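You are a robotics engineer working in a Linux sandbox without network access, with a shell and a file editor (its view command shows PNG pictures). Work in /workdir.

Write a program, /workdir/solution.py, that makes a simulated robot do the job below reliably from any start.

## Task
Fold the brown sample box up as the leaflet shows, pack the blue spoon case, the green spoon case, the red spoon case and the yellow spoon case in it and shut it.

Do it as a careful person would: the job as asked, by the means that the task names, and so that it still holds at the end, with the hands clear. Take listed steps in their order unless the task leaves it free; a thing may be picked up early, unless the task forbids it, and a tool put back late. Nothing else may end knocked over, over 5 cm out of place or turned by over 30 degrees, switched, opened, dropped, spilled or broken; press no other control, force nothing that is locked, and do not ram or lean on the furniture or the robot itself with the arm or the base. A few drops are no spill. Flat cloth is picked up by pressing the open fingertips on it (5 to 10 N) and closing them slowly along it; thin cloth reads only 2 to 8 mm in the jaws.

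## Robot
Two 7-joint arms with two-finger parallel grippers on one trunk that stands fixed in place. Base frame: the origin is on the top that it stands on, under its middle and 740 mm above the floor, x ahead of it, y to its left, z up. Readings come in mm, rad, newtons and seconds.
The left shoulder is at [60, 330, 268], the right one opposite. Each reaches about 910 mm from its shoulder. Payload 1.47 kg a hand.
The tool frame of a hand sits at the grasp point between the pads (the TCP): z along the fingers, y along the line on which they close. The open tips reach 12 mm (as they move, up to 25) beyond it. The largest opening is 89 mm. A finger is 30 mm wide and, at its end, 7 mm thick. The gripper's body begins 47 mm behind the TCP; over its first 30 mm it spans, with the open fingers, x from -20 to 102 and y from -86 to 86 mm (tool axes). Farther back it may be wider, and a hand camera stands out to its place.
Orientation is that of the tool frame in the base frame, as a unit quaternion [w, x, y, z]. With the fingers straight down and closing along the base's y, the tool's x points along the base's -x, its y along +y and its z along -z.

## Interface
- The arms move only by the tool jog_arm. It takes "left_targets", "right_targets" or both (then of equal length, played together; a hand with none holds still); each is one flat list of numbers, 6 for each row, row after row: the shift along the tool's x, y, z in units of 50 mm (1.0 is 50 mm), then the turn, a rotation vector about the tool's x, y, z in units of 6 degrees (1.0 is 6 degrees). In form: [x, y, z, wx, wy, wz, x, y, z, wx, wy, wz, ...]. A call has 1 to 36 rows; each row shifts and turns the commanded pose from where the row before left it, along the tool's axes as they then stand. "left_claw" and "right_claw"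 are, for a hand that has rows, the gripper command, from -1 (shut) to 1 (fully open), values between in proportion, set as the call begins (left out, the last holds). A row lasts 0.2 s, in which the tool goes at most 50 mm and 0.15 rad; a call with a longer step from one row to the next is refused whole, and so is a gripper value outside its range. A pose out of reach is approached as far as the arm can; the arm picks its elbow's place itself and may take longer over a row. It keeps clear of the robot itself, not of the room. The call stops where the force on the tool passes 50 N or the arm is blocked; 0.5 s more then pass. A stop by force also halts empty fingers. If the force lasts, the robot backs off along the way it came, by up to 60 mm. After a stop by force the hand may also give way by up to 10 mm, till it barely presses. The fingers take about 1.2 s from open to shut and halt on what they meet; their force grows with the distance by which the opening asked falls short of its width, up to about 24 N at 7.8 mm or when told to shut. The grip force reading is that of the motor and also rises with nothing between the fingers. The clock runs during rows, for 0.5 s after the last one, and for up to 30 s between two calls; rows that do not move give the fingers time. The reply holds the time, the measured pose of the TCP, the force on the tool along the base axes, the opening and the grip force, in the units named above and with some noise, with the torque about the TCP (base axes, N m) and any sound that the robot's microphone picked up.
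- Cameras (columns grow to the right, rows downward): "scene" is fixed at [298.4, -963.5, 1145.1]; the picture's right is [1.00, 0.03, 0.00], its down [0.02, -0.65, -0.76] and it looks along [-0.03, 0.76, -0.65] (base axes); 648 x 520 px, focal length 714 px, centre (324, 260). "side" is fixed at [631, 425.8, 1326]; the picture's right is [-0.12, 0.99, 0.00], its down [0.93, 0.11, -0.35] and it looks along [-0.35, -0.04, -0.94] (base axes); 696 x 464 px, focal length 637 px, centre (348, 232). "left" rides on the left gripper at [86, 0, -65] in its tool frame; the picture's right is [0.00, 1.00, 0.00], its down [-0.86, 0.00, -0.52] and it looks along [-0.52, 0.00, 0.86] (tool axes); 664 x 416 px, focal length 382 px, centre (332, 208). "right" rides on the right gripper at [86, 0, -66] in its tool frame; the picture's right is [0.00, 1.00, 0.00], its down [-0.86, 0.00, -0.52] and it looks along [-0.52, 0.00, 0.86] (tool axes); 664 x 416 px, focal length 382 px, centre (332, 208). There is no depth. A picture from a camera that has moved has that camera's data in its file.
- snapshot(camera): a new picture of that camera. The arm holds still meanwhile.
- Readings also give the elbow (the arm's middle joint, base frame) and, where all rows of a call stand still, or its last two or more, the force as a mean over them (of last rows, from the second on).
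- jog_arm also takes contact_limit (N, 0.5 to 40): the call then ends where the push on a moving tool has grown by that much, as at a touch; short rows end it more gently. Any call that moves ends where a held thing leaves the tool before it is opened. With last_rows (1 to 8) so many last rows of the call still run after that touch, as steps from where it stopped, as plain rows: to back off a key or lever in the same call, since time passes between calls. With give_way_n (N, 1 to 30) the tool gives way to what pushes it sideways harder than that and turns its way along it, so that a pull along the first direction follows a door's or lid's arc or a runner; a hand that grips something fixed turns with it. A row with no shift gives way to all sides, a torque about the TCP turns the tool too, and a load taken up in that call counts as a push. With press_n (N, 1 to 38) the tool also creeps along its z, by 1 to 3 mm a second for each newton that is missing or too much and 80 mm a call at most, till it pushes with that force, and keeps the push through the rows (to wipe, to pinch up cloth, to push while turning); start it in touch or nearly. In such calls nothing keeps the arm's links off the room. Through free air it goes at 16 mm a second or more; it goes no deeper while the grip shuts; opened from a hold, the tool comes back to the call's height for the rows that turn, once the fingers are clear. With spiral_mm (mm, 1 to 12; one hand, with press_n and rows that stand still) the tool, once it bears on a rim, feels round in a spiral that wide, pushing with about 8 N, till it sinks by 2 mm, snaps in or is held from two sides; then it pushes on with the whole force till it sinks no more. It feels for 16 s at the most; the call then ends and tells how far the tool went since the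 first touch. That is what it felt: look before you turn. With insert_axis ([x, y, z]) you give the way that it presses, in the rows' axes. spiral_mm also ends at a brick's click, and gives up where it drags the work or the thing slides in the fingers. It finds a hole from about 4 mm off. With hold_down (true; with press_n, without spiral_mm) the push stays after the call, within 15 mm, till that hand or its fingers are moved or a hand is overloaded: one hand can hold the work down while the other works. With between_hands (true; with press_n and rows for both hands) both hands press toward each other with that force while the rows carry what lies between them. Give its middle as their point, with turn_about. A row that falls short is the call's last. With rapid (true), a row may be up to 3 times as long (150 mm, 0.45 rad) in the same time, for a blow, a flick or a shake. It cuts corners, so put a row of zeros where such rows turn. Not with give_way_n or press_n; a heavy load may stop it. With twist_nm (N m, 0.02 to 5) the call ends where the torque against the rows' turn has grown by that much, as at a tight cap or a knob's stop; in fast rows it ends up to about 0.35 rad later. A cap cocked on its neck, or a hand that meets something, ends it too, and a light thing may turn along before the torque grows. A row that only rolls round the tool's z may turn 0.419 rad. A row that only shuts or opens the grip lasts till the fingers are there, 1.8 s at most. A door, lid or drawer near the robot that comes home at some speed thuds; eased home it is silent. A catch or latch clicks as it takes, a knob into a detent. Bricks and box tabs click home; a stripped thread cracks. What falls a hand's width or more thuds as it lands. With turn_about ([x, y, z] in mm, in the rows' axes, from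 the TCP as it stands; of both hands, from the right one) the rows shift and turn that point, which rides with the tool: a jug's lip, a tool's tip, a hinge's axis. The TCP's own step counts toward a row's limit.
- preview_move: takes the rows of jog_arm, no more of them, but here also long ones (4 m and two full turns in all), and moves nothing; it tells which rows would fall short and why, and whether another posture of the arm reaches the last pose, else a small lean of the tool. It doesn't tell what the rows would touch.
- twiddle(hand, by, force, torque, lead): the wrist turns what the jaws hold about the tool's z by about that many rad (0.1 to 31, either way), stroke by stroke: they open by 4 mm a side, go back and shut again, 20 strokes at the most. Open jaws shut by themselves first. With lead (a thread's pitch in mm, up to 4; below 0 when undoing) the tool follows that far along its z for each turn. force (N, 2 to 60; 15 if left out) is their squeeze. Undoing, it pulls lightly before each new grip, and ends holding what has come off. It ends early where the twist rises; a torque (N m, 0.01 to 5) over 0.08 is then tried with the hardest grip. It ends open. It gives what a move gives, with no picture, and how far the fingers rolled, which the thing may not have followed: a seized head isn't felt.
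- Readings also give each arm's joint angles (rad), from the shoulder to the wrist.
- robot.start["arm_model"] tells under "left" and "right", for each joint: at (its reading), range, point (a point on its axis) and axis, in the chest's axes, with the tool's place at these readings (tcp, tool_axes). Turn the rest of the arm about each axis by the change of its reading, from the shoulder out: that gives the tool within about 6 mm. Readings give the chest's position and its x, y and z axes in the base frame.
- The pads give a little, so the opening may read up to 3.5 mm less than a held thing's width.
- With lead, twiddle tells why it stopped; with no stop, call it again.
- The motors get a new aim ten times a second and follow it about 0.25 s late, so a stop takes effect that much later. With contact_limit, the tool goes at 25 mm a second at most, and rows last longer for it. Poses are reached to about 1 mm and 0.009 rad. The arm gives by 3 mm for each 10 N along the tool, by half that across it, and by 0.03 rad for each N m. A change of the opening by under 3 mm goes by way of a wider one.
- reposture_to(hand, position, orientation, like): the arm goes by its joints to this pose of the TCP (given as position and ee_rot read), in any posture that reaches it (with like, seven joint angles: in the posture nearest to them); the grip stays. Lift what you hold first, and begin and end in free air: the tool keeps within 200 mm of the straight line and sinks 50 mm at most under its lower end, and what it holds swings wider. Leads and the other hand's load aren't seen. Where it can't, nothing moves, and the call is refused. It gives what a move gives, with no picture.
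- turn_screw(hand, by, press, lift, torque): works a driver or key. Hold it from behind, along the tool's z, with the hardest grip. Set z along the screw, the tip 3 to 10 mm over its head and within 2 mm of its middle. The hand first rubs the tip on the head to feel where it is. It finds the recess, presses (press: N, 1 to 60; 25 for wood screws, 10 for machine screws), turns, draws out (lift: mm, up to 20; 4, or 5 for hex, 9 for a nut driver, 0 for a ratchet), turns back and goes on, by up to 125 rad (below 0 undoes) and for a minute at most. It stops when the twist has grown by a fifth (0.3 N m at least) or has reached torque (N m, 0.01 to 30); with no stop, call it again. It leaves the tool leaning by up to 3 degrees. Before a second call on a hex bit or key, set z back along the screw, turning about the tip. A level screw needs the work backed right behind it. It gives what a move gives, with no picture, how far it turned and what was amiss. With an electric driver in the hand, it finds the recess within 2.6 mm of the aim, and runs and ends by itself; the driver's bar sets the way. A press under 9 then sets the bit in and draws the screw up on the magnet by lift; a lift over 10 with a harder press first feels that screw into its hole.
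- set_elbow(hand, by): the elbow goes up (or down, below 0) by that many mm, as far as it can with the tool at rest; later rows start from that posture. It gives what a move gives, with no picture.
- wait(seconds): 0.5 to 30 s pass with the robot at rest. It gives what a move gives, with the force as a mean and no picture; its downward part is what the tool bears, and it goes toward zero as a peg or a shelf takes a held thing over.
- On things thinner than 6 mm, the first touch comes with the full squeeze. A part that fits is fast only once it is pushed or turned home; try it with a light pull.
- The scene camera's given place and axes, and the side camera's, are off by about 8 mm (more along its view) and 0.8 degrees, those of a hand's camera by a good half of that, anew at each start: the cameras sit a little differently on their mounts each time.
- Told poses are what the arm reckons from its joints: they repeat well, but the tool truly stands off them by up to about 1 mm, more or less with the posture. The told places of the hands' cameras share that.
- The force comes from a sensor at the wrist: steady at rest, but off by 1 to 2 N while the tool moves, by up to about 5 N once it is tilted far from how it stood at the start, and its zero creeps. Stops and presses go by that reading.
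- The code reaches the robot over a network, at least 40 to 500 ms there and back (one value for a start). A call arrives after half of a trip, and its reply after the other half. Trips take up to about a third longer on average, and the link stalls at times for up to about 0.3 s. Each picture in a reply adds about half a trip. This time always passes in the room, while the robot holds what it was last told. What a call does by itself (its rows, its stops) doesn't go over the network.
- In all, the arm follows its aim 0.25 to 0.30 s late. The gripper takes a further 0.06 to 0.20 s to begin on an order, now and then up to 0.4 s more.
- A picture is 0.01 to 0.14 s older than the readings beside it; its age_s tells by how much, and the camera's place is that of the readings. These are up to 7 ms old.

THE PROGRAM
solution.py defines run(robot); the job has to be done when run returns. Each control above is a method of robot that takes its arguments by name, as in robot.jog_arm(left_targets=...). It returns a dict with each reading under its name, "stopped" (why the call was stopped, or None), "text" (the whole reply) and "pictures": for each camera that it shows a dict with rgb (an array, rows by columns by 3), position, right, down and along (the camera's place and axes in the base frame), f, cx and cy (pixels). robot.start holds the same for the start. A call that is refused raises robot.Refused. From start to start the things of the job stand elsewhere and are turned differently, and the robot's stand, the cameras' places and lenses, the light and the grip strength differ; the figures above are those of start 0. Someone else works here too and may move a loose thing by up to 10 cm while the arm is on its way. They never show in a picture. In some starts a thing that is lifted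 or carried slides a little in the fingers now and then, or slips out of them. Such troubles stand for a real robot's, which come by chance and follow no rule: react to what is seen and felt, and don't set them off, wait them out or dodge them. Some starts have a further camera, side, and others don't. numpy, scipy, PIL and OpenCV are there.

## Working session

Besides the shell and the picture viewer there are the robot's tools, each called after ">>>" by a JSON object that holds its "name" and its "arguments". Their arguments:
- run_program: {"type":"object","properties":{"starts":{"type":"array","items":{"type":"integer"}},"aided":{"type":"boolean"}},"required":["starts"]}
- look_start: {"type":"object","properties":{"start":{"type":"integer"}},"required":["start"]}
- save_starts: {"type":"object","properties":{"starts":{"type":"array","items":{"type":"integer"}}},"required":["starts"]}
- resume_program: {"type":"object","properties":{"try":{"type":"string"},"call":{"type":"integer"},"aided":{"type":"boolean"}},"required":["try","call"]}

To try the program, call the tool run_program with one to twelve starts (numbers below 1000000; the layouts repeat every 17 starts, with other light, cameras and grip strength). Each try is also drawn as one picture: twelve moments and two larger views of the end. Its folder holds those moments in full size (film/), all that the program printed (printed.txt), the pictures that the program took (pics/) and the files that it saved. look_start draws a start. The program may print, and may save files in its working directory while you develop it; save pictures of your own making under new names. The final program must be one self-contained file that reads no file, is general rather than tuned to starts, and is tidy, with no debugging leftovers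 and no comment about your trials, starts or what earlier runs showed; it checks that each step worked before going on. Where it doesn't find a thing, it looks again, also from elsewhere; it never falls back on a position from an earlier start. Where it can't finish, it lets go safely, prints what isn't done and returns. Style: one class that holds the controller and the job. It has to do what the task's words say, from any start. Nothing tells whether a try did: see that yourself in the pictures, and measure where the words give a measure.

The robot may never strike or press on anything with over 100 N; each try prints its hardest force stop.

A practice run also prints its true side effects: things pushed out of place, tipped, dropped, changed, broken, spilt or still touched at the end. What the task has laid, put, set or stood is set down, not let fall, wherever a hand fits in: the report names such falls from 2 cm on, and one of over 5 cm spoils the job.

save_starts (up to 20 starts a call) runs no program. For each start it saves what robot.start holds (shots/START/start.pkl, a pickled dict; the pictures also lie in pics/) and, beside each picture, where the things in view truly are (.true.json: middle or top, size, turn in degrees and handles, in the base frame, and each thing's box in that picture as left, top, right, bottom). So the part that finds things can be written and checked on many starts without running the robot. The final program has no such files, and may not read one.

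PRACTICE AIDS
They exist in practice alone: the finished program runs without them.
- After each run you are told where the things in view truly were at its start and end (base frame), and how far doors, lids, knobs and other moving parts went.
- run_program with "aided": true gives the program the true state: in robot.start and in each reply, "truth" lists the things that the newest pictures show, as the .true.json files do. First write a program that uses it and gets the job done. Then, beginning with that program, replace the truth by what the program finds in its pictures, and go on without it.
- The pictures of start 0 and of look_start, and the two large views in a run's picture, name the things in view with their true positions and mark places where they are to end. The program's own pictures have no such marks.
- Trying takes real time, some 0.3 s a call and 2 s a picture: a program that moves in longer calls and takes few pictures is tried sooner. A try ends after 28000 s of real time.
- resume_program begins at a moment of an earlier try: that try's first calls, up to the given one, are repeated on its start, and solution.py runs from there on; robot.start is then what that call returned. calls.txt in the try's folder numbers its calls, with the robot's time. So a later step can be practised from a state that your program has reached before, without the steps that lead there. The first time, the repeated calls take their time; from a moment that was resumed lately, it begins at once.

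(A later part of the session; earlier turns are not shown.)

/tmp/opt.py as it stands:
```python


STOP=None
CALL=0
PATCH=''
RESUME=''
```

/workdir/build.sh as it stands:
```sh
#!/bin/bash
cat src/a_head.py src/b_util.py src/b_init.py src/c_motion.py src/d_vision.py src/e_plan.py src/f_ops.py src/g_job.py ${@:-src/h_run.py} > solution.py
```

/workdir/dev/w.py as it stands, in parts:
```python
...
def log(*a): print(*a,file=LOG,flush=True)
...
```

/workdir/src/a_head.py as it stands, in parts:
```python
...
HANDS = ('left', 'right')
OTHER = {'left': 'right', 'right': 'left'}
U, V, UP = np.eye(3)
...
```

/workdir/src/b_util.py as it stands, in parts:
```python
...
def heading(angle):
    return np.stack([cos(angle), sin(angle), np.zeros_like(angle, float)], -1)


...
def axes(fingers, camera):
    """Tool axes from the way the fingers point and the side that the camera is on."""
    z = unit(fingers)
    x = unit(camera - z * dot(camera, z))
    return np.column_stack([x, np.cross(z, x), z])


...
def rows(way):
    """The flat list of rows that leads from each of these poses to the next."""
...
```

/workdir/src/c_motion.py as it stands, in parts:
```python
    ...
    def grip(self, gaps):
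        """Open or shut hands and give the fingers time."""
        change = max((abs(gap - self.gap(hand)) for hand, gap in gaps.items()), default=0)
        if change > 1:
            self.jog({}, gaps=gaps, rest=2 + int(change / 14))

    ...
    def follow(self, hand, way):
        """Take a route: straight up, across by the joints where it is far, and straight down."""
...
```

```bash
cd /workdir; cat src/g_job.py src/h_run.py; cat mk.py dev/w.py; cat lg.sh dev/ed.py dev/st.py
```

```text
    # ------------------------------------------------------------------ the job

    def survey(self):
        """Look round the table, find the box and the cases, and map what else stands there."""
        self.grip(dict.fromkeys(HANDS, 0))
        triples = []
        for hand, gain in self.views(AREA):
            triples.append(self.stereo(hand))
            if gain < .05 or len(triples) > 7:
                break
        shots = [triple[0] for triple in triples]
        self.balance(shots)
        if self.search(shots) < .4:
            self.find_box()
        self.fit(shots, reaches=(24, 12, 6))
        self.spot_cases(shots, HUES)
        self.map_room(triples)
        self.map_room(triples + self.calibrate(shots))
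        self.find_cases(set(HUES) - set(self.spot_cases(shots, HUES)))

    def calibrate(self, shots=()):
        """Find how each hand's camera sits from pictures of the box from several sides; gives those pictures."""
        outline = spread(self.place, edges(self.folds)) * (1, 1, 0)
        triples = [self.stereo(hand) for hand in HANDS
                   for _, gain in itertools.islice(self.views(outline, [hand], again=.5), 2) if gain > .25]
        own = [triple[0] for triple in triples]
        share = self.fit([*shots, *own], list(self.folds), (12, 12, 6, 4), calibrate=True)
        self.calibrated = len(own) == 4 and share > .6
        return triples

    def look(self, hands, states=({},), doubt=0.0, **options):
        """Fit the box to new pictures, in the best of some states of its creases; raises if it is not seen there."""
        shots, place = [self.snap(hand) for hand in hands], self.place
        self.scan(shots, states)
        folds, held = dict(self.folds), ROLLED if self.folds.get('inner wall', 0) > 80 else ()
        loose = [name for name in folds if name not in held and not ('ear' in name and folds[name] > 70)]
        if self.fit(shots, loose, doubt=doubt, **options) < .45:
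            self.place, self.folds = place, folds
            raise Trouble('the box is not where it was')

    def confirm(self, hands, slack=10.0):
        """Make sure that the box has stayed in its place, as far as these hands' cameras show it."""
        place = self.place
        self.look(hands, doubt=1.0, slack=slack, reaches=(12, 6, 4) if slack > 5 else (6, 4))
        if norm((self.place - place) * (1, 1, 2)) > 15:
            raise Trouble('the box has moved')

    def locate(self, hands=HANDS, states=({},)):
        """Find the box again after it may have moved."""
        try:
            self.look(hands, states, reaches=(24, 12, 6, 4))
        except Trouble:
            self.find_box()
            self.look(HANDS, states, doubt=1.0)

    def find_box(self):
        """Look for the box from where the hands are, then from elsewhere."""
        near = [] if self.place is None else [self.discs(spread(self.place, edges(self.folds, spacing=80)) * (1, 1, 0), 60)]
        shots = []
        for hand, _ in itertools.chain([(hand, 0) for hand in HANDS],
                                       *(itertools.islice(self.views(area), 5) for area in [*near, AREA])):
            shots.append(self.snap(hand))
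            if len(shots) > 1 and self.search(shots[-4:]) > .5 and self.fit(shots[-4:], reaches=(24, 12, 6, 4)) > .6:
                return
        raise Trouble('the box is nowhere to be seen')

    def find_cases(self, colours):
        """Look for cases, first round the others and then all over the table."""
        near = [self.discs(np.array(list(self.cases.values())) * (1, 1, 0), 80)] if self.cases else []
        views = itertools.chain(*(itertools.islice(self.views(area), count) for area, count in zip([*near, AREA], (4, 9))))
        while colours:
            hand, _ = next(views, (None, 0))
            if not hand:
                break
            colours = colours - set(self.spot_cases([self.snap(hand)], colours))
        if colours - set(self.cases):
            raise Trouble('a case is nowhere to be seen: ' + ', '.join(colours))

    def attempt(self, steps):
        """Do the next step in the way that has most room, or move the box where there is none."""
        name, stances, act = steps[0]
        self.find_cases(set(HUES) - set(self.cases) - self.done)
        for _ in range(4):
            margins, options = self.leeway(name, stances(name), self.place[None], enough=99)
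            ranked = sorted((self.effort(*option) - 4 * min(margin, 20), number)
                            for number, (margin, option) in enumerate(zip(margins[:, 0], options)) if margin > 0)
            if ranked and not self.is_barred(self.place[None])[0]:
                for _, number in np.roll(ranked[:4], -(self.tries[name] // 2), axis=0):
                    with suppress(NoWay):
                        return act(name, *options[int(number)])
                self.barred.append(self.place)
            self.move_box(steps)
            if not self.calibrated:
                self.calibrate()
        raise Trouble('the box does not come to a place where the %s can be reached' % name)

    def effort(self, way, hand):
        """How far the arms have to turn to take up a stance."""
        return sum(5 * abs(self.posture(name, *stack([placed(self.place, poses[0])]))[1][0] - self.joints(name)).sum()
                   for name, poses in ((hand, way.work), (OTHER[hand], way.hold)) if poses)

    def withdraw(self):
        """Let go and rise, whatever the hands were doing; a hand that holds the box down goes last."""
        for hand in sorted(HANDS, key=lambda hand: -self.gap(hand)):
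            with suppress(Trouble):
                if 1 < self.gap(hand) < 45 and self.aim[hand][0][2] < HOVER - 1:
                    self.grip({hand: self.gap(hand) + 16})
                self.let_go([hand])

    def run(self):
        try:
            self.survey()
            while steps := self.steps():
                steps = steps if self.done else self.opening(steps)
                name = steps[0][0]
                try:
                    self.attempt(steps)
                    self.barred = []
                except Trouble as trouble:
                    self.tries[name] += 1
                    if self.tries[name] > 7:
                        raise
                    print('Trying the %s again: %s.' % (name, trouble))
                    self.withdraw()
                    self.locate(HANDS, [{}, *outcomes(name)])
                    self.barred = [self.place] if self.tries[name] == 4 else []
            print('The box is folded, packed and shut.')
        except Trouble as trouble:
            print('Not done: %s (%s).' % (', '.join(step[0] for step in self.steps()), trouble))
        self.withdraw()


def run(robot):
    Job(robot).run()
"""mk.py [stop=NAME] [from=RUN:CALL] [patch=CODE]: build solution.py with the dev wrapper"""
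import sys,subprocess,base64,zlib
a=dict(x.split('=',1) for x in sys.argv[1:])
res,call='',0
if a.get('patch','').endswith('.py'): a['patch']=open(a['patch']).read()
if a.get('once','').endswith('.py'): a['once']=open(a['once']).read()
if 'from' in a:
    run,call=a['from'].split(':'); res=base64.b64encode(zlib.compress(open(f'runs/{run}/state{call}.pkl','rb').read())).decode()
open('/tmp/opt.py','w').write(f"\n\nSTOP={a.get('stop')!r}\nCALL={call}\nPATCH={a.get('patch','')!r}\nONCE={a.get('once','')!r}\nRESUME={res!r}\n")
subprocess.run(['./build.sh','/tmp/opt.py','dev/w.py'])


import base64, pickle, sys, time, zlib, traceback
np.set_printoptions(precision=1, suppress=True, linewidth=250)
SH={'left front ear':'LFE','right front ear':'RFE','left back ear':'LBE','right back ear':'RBE','left side':'LS','right side':'RS','front wall':'FW','wall top':'WT','inner wall':'IW','back wall':'BW','lid':'LID','lid flap':'FL','left lid wing':'LW','right lid wing':'RW','flap':'FL','left wing':'LW','right wing':'RW'}
LOG=open('log.txt','w')
def log(*a): print(*a,file=LOG,flush=True)
class Spy:
    def __init__(s,r): s.r=r; s.start=r.start; s.Refused=r.Refused; s.n=0; s.job=None; s.T={}; s.t=0
    def __getattr__(s,name):
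        f=getattr(s.r,name)
        def call(**k):
            fr=sys._getframe(1); st=[]
            while fr and fr.f_code.co_name!='run':
                if fr.f_code.co_name not in('jog','go','nudge','<listcomp>','<genexpr>','attempt','follow','views'): st.append(fr.f_code.co_name)
                fr=fr.f_back
            s.n+=1
            try: o=f(**k)
            except s.Refused as e: log(s.n,'REFUSED',e); s.n-=1; raise
            j=s.job; w='/'.join(list(dict.fromkeys(st[::-1]))[-3:])
            if name=='preview_move': log(s.n,'PREVIEW',o['text']); return o
            if name=='snapshot':
                for t in o.get('truth',[]): s.T[t['name']]=t
                s.seen={t['name'] for t in o.get('truth',[])}
                log(s.n,'snap',k['camera'],w)
            else:
                s.t=o['time_s']; pl=j.place if j.place is not None and 'survey' not in st else np.zeros(3); out=[]
                for h in HANDS:
                    mv=k.get('hand')==h or any(k.get(h+'_targets',[])) or h+'_claw' in k; F=(np.array(o[h+'_ft_force'])-j.zero[h])@yaw(pl[2])
                    if mv: out.append('%s %s F%s g%.1f'%(h[0].upper(),(np.array(o[h+'_position'])-pl*(1,1,0))@yaw(pl[2]),F,o[h+'_finger_gap']))
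                    elif norm(F)>4: out.append('%s F%s'%(h[0],F))
                snd=[l for l in o['text'].splitlines() if 'sound' in l.lower() or 'heard' in l.lower() or 'micro' in l.lower()]
                log(s.n,'%.0fs'%s.t,name[:3],w,*out,o['stopped'] or '',*snd)
            return o
        return call
class Dev(Job):
    def truth(s):
        T=s.robot.T; b=T.get('brown sample box')
        if not b: return ''
        tp=np.array([*b['centre'][:2],b['yaw']-90]); e=s.place-tp; e[2]=wrap(e[2],180); e=np.r_[(e*(1,1,0))@yaw(s.place[2])[:,:2],e[2]]
        return 'ERR %s tilt %s '%(e,b['tilt'])+' '.join(f"{SH[n[17:]]}={t['now']:.0f}" for n,t in T.items() if 'now' in t and n[17:] in SH and abs(t['now'])>.5)
    def fit(s,*a,**k):
        r=Job.fit(s,*a,**k); log('  FIT %.2f'%r,s.place,' '.join('%s=%.0f'%(SH.get(n,n),v) for n,v in s.folds.items() if abs(v)>.5 and n in SH)); t=s.truth()
        if t: log('  TRU',t)
        return r
    def sight_case(s,shot,c):
        r=Job.sight_case(s,shot,c); s.sc[c]=max(s.sc.get(c,0),r[0]); return r
    def spot_cases(s,shots,colours,*a,**k):
        s.sc={}
        r=Job.spot_cases(s,shots,colours,*a,**k)
        for c in colours:
            t=s.robot.T.get(c+' spoon case'); si=[]
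            log('  CASE',c,s.cases.get(c) if c in r else None,'%.2f'%s.sc.get(c,0),'true',t and (t['centre'],t['yaw'],t['tilt']))
        return r
    def plan_move(s,steps,*a):
        t=time.time(); o=Job.plan_move(s,steps,*a); r=o[1:]; log('  MOVE',r[0],r[1][0],r[1][1][:,0],r[2][0],'->',r[2][-1],len(r[2]),r[3],'%.0fs'%(time.time()-t)); return o
    def travel(s,*a,**k):
        try: return Job.travel(s,*a,**k)
        except NoWay as e: log('  NOWAY',e); raise
    def attempt(s,steps):
        d={k:v for k,v in s.__dict__.items() if k not in('robot','field','ground','last','survey','go')}
        pickle.dump(d,open('state%d.pkl'%s.robot.n,'wb')); log('== STEP',steps[0][0],'call',s.robot.n,'try',s.tries[steps[0][0]],'t %.0f'%s.robot.t,'real %.0f'%(time.time()-T0))
        if steps[0][0]==STOP: raise KeyboardInterrupt
        try: return Job.attempt(s,steps)
        except Trouble as e:
            log('!! TROUBLE',steps[0][0],e)
            if 'short' in str(e) or 'stopped' in str(e):
                log('   TEXT',' | '.join(l for l in s.last['text'].split('\n') if not l.startswith(('left_','right_','chest','time'))))
                for h in HANDS: log('   ARM',h,s.pose(h)[0],'x',s.pose(h)[1][:,0],'q',(s.joints(h)*10).round()/10,'el',np.array(s.last[h+'_elbow']),'model el',s.posture(h,*stack([s.pose(h)]))[0][3][0])
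            if ONCE: exec(ONCE,{**globals(),'j':s,'r':s.robot}); raise KeyboardInterrupt
            raise
T0=time.time()
def run(robot):
    r=Spy(robot)
    if RESUME:
        j=Dev.__new__(Dev); j.__dict__.update(pickle.loads(zlib.decompress(base64.b64decode(RESUME)))); j.robot=r; j.__dict__.setdefault('barred',[]); j.__dict__.setdefault('clicks',0); j.last=robot.start; r.n=CALL
        if 'left_position' not in j.last or True: r.job=j; j.last=r.wait(seconds=.5)
        j.chart(j.things,np.zeros((0,3))); j.survey=lambda:None
        for h in HANDS:
            if norm(j.aim[h][0]-j.pose(h)[0])>15: j.aim[h]=j.pose(h); log('AIM RESET',h)
    else: j=Dev(r)
    r.job=j
    try: exec(PATCH,{**globals(),'j':j,'r':r}); j.run()
    except KeyboardInterrupt: print('stopped')
    except Exception: print(traceback.format_exc()[-1500:]); log(traceback.format_exc())
    log('END t %.0f'%r.t,'real %.0f'%(time.time()-T0))
#!/bin/bash
# lg.sh RUN [from-call] [to-call] : brief log;  with a 4th argument all calls
awk -v a=${2:-0} -v b=${3:-99999} -v all=$4 '{ if ($1 ~ /^[0-9]+$/) n=$1; if (n>=a && n<=b) { if (all=="") { if ($1 !~ /^[0-9]+$/ || /stopped|REFUSED|click|thud/) print n": "$0 } else if ($0 !~ / snap |\/bear|survey/) print } }' runs/$1/log.txt | sed 's/  */ /g; s/\[ /[/g; s/ \]/]/g; s/; the commanded pose is now the measured one//' | cut -c1-175
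p='/workdir/src/'
def sub(f,*pairs):
    s=open(p+f).read()
    for a,b in pairs:
        assert s.count(a)==1,(f,s.count(a),a); s=s.replace(a,b)
    open(p+f,'w').write(s)
"""load a state pkl into an offline job"""
import sys,pickle,importlib.util,subprocess,numpy as np
sys.path.insert(0,'/workdir/dev')
src=''.join(open('/workdir/src/'+f).read() for f in 'a_head.py b_util.py b_init.py c_motion.py d_vision.py e_plan.py f_ops.py g_job.py'.split())
exec(compile(src,'sol','exec'))
np.set_printoptions(precision=1,suppress=True,linewidth=200)
def load(run,call):
    j=Job.__new__(Job); j.__dict__.update(pickle.load(open(f'/workdir/runs/{run}/state{call}.pkl','rb')))
    j.chart(j.things,np.zeros((0,3)))
    if not hasattr(j,'last'):
        j.last={}
        for h in HANDS:
            p,R=j.aim[h]; q=Rotation.from_matrix(R).as_quat()
            j.last.update({h+'_position':p,h+'_ee_rot':[q[3],*q[:3]],h+'_joint angles':j.posture(h,p[None],R[None])[1][0],h+'_finger_gap':0})
    return j
```

```bash
cd /workdir; ls runs | tail -8; grep -h PREVIEW runs/06*/log.txt | head -8 | cut -c1-700; ls runs/062*; ls dev
```

```text
058_start0
059_start0
059_start13
059_start2
059_start8
060_start13
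061_start13
062_start13
252 PREVIEW every row is in reach
83 PREVIEW every row is in reach
88 PREVIEW every row is in reach
calls.txt
film
film.png
log.txt
pics
printed.txt
solution.py
base.py
c1.py
c2.py
c3.py
dry.py
e1.py
e10.py
e11.py
e12.py
e13.py
e14.py
e15.py
e16.py
e17.py
e18.py
e19.py
e2.py
e20.py
e21.py
e22.py
e23.py
e3.py
e4.py
e5.py
e6.py
e7.py
e8.py
e9.py
ed.py
fake.py
model.py
o1.py
ops.py
ortho.py
p1.py
p2.py
p3.py
p4.py
p5.py
p6.py
q1.py
q2.py
s1.py
s1run.py
s2run.py
s3run.py
s4run.py
st.py
sv
t1.py
t2.py
t3.py
t4.py
v1.py
v2.py
v3.py
v4.py
w.py
x1.py
x2.py
x3.py
x4.py
```

View /workdir/start0/pics/000_scene.png

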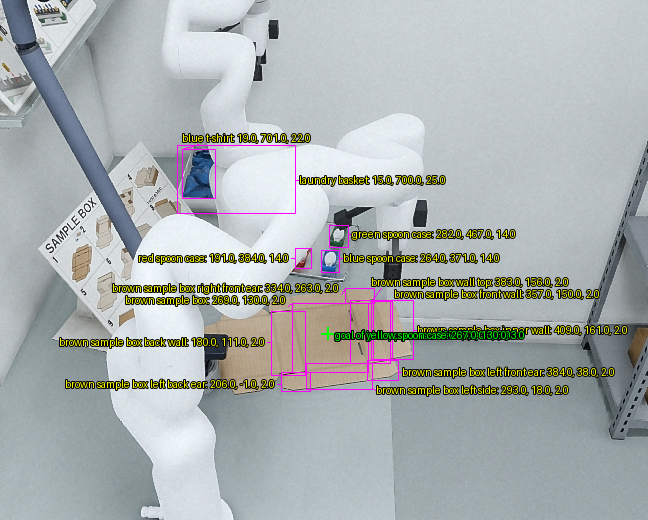

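```bash
cd /workdir; cat > dev/x5.py <<'EOF'
import re
R0=r.r
def prev(hand,poses):
    way=[j.aim[hand]]+poses
    o=R0.preview_move(**{hand+'_targets':rows(way)})
    return o['text']
def park(hand,pose):
    j.follow(hand,[j.aim[hand],pose,pose])
out={}
for hand,s in (('right',1),('left',-1)):
    other=OTHER[hand]
    base=j.shoulder[other]*(1,1,0)
    d=heading(60*s)
    j.grip({h:0 for h in HANDS})
    park(other,(base+d*330+UP*250,axes(-UP,-d)))
    d=heading(20*s)
    park(hand,(j.shoulder[hand]*(1,1,0)+d*330+UP*200,axes(-UP,U*-1)))
    for z in (45,125):
        for x in (100,125,150,175,200,225,250):
            ys=np.arange(-100,401,20)
            poses=[(np.array([x,s*y,z],float),axes(-UP,-U)) for y in ys]
            t=prev(hand,poses)
            log(hand,z,x,t.replace('\n',' | '))
raise KeyboardInterrupt
EOF
python mk.py patch=dev/x5.py
```

```text
(no output)
```

>>> {"name": "run_program", "arguments": {"starts": [13]}}

```text
start 13: the program did not end by itself; ended at 21 s after 33 calls; force stops 0; side effects: none; picture: runs/063_start13/film.png
truly, at the start (base frame, mm): brown sample box middle [200.0, 125.0, 2.0], turned 108.0 degrees; blue spoon case middle [218.0, 490.0, 14.0], turned -87.0 degrees; brown sample box inside top [198.0, 124.0, 3.0], turned 108.0 degrees; green spoon case middle [217.0, 392.0, 14.0], turned -92.0 degrees; red spoon case middle [292.0, 490.0, 14.0], turned -94.0 degrees; yellow spoon case middle [291.0, 392.0, 14.0], turned -88.0 degrees; blue t-shirt middle [-31.0, 651.0, 22.0], its own corners (two of the hem, then the upper outer ends) [[-190.0, 760.0, 40.0], [80.0, 751.0, 34.0], [126.0, 628.0, 20.0], [-169.0, 605.0, 36.0]], the middle of its top edge [4.0, 526.0, 44.0], 23% lying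 open; laundry basket middle [-35.0, 650.0, 25.0], turned 90.0 degrees; brown sample box left front ear middle [323.0, 44.0, 2.0], turned to -0.0 degrees (shut 90.0, open 0.0); brown sample box inner wall middle [336.0, 169.0, 2.0], turned to -0.0 degrees (shut 90.0, open 0.0); brown sample box wall top middle [311.0, 161.0, 2.0], turned to -0.0 degrees (shut 90.0, open 0.0); brown sample box front wall middle [286.0, 153.0, 2.0], turned to -0.0 degrees (shut 90.0, open 0.0); brown sample box left side middle [235.0, 15.0, 2.0], turned to 0.0 degrees (shut 90.0, open 0.0); steel tray middle [255.0, 441.0, 6.0], turned -90.0 degrees
truly, at the end (base frame, mm): brown sample box middle [200.0, 125.0, 2.0], turned 108.0 degrees; blue spoon case middle [218.0, 490.0, 14.0], turned -87.0 degrees; brown sample box inside top [198.0, 124.0, 3.0], turned 108.0 degrees; green spoon case middle [217.0, 392.0, 14.0], turned -92.0 degrees; red spoon case middle [292.0, 490.0, 14.0], turned -94.0 degrees; yellow spoon case middle [291.0, 392.0, 14.0], turned -88.0 degrees; brown sample box inner wall middle [336.0, 169.0, 2.0], turned to -0.0 degrees (shut 90.0, open 0.0); brown sample box wall top middle [311.0, 161.0, 2.0], turned to -0.0 degrees (shut 90.0, open 0.0); brown sample box front wall middle [286.0, 153.0, 2.0], turned to -0.0 degrees (shut 90.0, open 0.0); brown sample box right front ear middle [252.0, 263.0, 2.0], turned to -0.0 degrees (shut 90.0, open 0.0); brown sample box left front ear middle [323.0, 44.0, 2.0], turned to -0.0 degrees (shut 90.0, open 0.0); brown sample box right side middle [164.0, 234.0, 2.0], turned to 0.0 degrees (shut 90.0, open 0.0); brown sample box left side middle [235.0, 15.0, 2.0], turned to 0.0 degrees (shut 90.0, open 0.0); steel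 tray middle [255.0, 441.0, 6.0], turned -90.0 degrees; brown sample box back wall middle [114.0, 97.0, 2.0], turned to -0.0 degrees (shut 90.0, open 0.0); brown sample box right back ear middle [79.0, 207.0, 2.0], turned to 0.0 degrees (shut 90.0, open 0.0)
truly, parts that move: brown sample box left front ear turns from 90 (shut) to 0 (open) degrees: -0 at the start, -0 to -0 on the way, -0 at the end; brown sample box inner wall turns from 90 (shut) to 0 (open) degrees: -0 at the start, -0 to -0 on the way, -0 at the end; brown sample box wall top turns from 90 (shut) to 0 (open) degrees: -0 at the start, -0 to -0 on the way, -0 at the end; brown sample box front wall turns from 90 (shut) to 0 (open) degrees: -0 at the start, -0 to -0 on the way, -0 at the end; brown sample box left side turns from 90 (shut) to 0 (open) degrees: 0 at the start, 0 to 0 on the way, 0 at the end; brown sample box right front ear turns from 90 (shut) to 0 (open) degrees: -0 at the start, -0 to -0 on the way, -0 at the end; brown sample box left back ear turns from 90 (shut) to 0 (open) degrees: 0 at the start, 0 to 0 on the way, 0 at the end; brown sample box left lid wing turns from 90 (shut) to 0 (open) degrees: 0 at the start, 0 to 0 on the way, 0 at the end
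stopped
```

```bash
cd /workdir; grep -E '^(right|left) ' runs/063_start13/log.txt | cut -c1-420 | sed -n '1,40p'
```

```text
right 45 100 right hand would fall short: row 5, 6, 7, 8, 9, 10, 11, 12, 13, 14, 15, 16, 17, 18, 19, 20, 21, 22, 23, 24, 25, 26 (row 5: the arm would meet the robot's body; short by 12.0 mm and 0.0 rad; no clear posture reaches the last pose from here)
right 45 125 right hand would fall short: row 15, 16, 17, 18, 19, 20, 21, 22, 23, 24, 25, 26 (row 15: the arm would meet the other arm; short by 13.0 mm and 0.0 rad; no clear posture reaches the last pose from here)
right 45 150 right hand would fall short: row 16, 17, 18, 19, 20, 21, 22, 23, 24, 25, 26 (row 16: the arm would meet the other arm; short by 23.0 mm and 0.0 rad; no clear posture reaches the last pose from here)
right 45 175 right hand would fall short: row 17, 18, 19, 20, 21, 22, 23, 24, 25, 26 (row 17: the arm would meet the other arm; short by 21.0 mm and 0.0 rad; no clear posture reaches the last pose from here)
right 45 200 right hand would fall short: row 17, 18, 19, 20, 21, 22, 23, 24, 25, 26 (row 17: the arm would meet the other arm; short by 4.0 mm and 0.0 rad; no clear posture reaches the last pose from here)
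right 45 225 right hand would fall short: row 20, 21, 22, 23, 24, 25, 26 (row 20: the arm would meet the other arm; short by 19.0 mm and 0.0 rad; no clear posture reaches the last pose from here)
right 45 250 right hand would fall short: row 24, 25, 26 (row 24: the arm would meet the other arm; short by 10.0 mm and 0.0 rad; no clear posture reaches the last pose from here; it does with the tool turned by [0.524, 0.0, 0.0] rad about the base axes)
right 125 100 right hand would fall short: row 14, 15, 16, 17, 18, 19, 20, 21, 22, 23, 24, 25, 26 (row 14: the arm would meet the other arm; short by 10.0 mm and 0.0 rad; no clear posture reaches the last pose from here)
right 125 125 right hand would fall short: row 14, 15, 16, 17, 18, 19, 20, 21, 22, 23, 24, 25, 26 (row 14: the arm would meet the other arm; short by 6.0 mm and 0.0 rad; no clear posture reaches the last pose from here)
right 125 150 right hand would fall short: row 15, 16, 17, 18, 19, 20, 21, 22, 23, 24, 25, 26 (row 15: the arm would meet the other arm; short by 15.0 mm and 0.0 rad; no clear posture reaches the last pose from here)
right 125 175 right hand would fall short: row 16, 17, 18, 19, 20, 21, 22, 23, 24, 25, 26 (row 16: the arm would meet the other arm; short by 16.0 mm and 0.0 rad; no clear posture reaches the last pose from here)
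right 125 200 right hand would fall short: row 17, 18, 19, 20, 21, 22, 23, 24, 25, 26 (row 17: the arm would meet the other arm; short by 6.0 mm and 0.0 rad; no clear posture reaches the last pose from here)
right 125 225 right hand would fall short: row 19, 20, 21, 22, 23, 24, 25, 26 (row 19: the arm would meet the other arm; short by 5.0 mm and 0.0 rad; no clear posture reaches the last pose from here)
right 125 250 right hand would fall short: row 20, 21, 22, 23, 24, 25, 26 (row 20: the arm would meet the other arm; short by 16.0 mm and 0.0 rad; no clear posture reaches the last pose from here; it does with the tool turned by [0.524, 0.0, 0.0] rad about the base axes)
left 45 100 left hand would fall short: row 5, 6, 7, 8, 9, 10, 11, 12, 13, 14, 15, 16, 17, 18, 19, 20, 21, 22, 23, 24, 25, 26 (row 5: the arm would meet the robot's body; short by 12.0 mm and 0.0 rad; no clear posture reaches the last pose from here)
left 45 125 left hand would fall short: row 15, 16, 17, 18, 19, 20, 21, 22, 23, 24, 25, 26 (row 15: the arm would meet the other arm; short by 18.0 mm and 0.0 rad; no clear posture reaches the last pose from here)
left 45 150 left hand would fall short: row 15, 16, 17, 18, 19, 20, 21, 22, 23, 24, 25, 26 (row 15: the arm would meet the other arm; short by 8.0 mm and 0.0 rad; no clear posture reaches the last pose from here)
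left 45 175 left hand would fall short: row 16, 17, 18, 19, 20, 21, 22, 23, 24, 25, 26 (row 16: the arm would meet the other arm; short by 9.0 mm and 0.0 rad; no clear posture reaches the last pose from here)
left 45 200 left hand would fall short: row 18, 19, 20, 21, 22, 23, 24, 25, 26 (row 18: the arm would meet the other arm; short by 15.0 mm and 0.0 rad; no clear posture reaches the last pose from here)
left 45 225 left hand would fall short: row 21, 22, 23, 24, 25, 26 (row 21: the arm would meet the robot's body; short by 21.0 mm and 0.0 rad; no clear posture reaches the last pose from here)
left 45 250 left hand would fall short: row 25, 26 (row 25: the arm is stretched; short by 11.0 mm and 0.0 rad; no clear posture reaches the last pose from here; it does with the tool turned by [-0.524, 0.0, 0.0] rad about the base axes)
left 125 100 left hand would fall short: row 14, 15, 16, 17, 18, 19, 20, 21, 22, 23, 24, 25, 26 (row 14: the arm would meet the other arm; short by 11.0 mm and 0.0 rad; no clear posture reaches the last pose from here)
left 125 125 left hand would fall short: row 15, 16, 17, 18, 19, 20, 21, 22, 23, 24, 25, 26 (row 15: the arm would meet the other arm; short by 18.0 mm and 0.0 rad; no clear posture reaches the last pose from here)
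left 125 150 left hand would fall short: row 15, 16, 17, 18, 19, 20, 21, 22, 23, 24, 25, 26 (row 15: the arm would meet the other arm; short by 10.0 mm and 0.0 rad; no clear posture reaches the last pose from here)
left 125 175 left hand would fall short: row 16, 17, 18, 19, 20, 21, 22, 23, 24, 25, 26 (row 16: the arm would meet the other arm; short by 15.0 mm and 0.0 rad; no clear posture reaches the last pose from here)
left 125 200 left hand would fall short: row 18, 19, 20, 21, 22, 23, 24, 25, 26 (row 18: the arm would meet the other arm; short by 20.0 mm and 0.0 rad; no clear posture reaches the last pose from here)
left 125 225 left hand would fall short: row 18, 19, 20, 21, 22, 23, 24, 25, 26 (row 18: the arm would meet the other arm; short by 13.0 mm and 0.0 rad; no clear posture reaches the last pose from here)
left 125 250 left hand would fall short: row 25, 26 (row 25: the arm is stretched; short by 19.0 mm and 0.0 rad; no clear posture reaches the last pose from here; it does with the tool turned by [-0.524, 0.0, 0.0] rad about the base axes)
```

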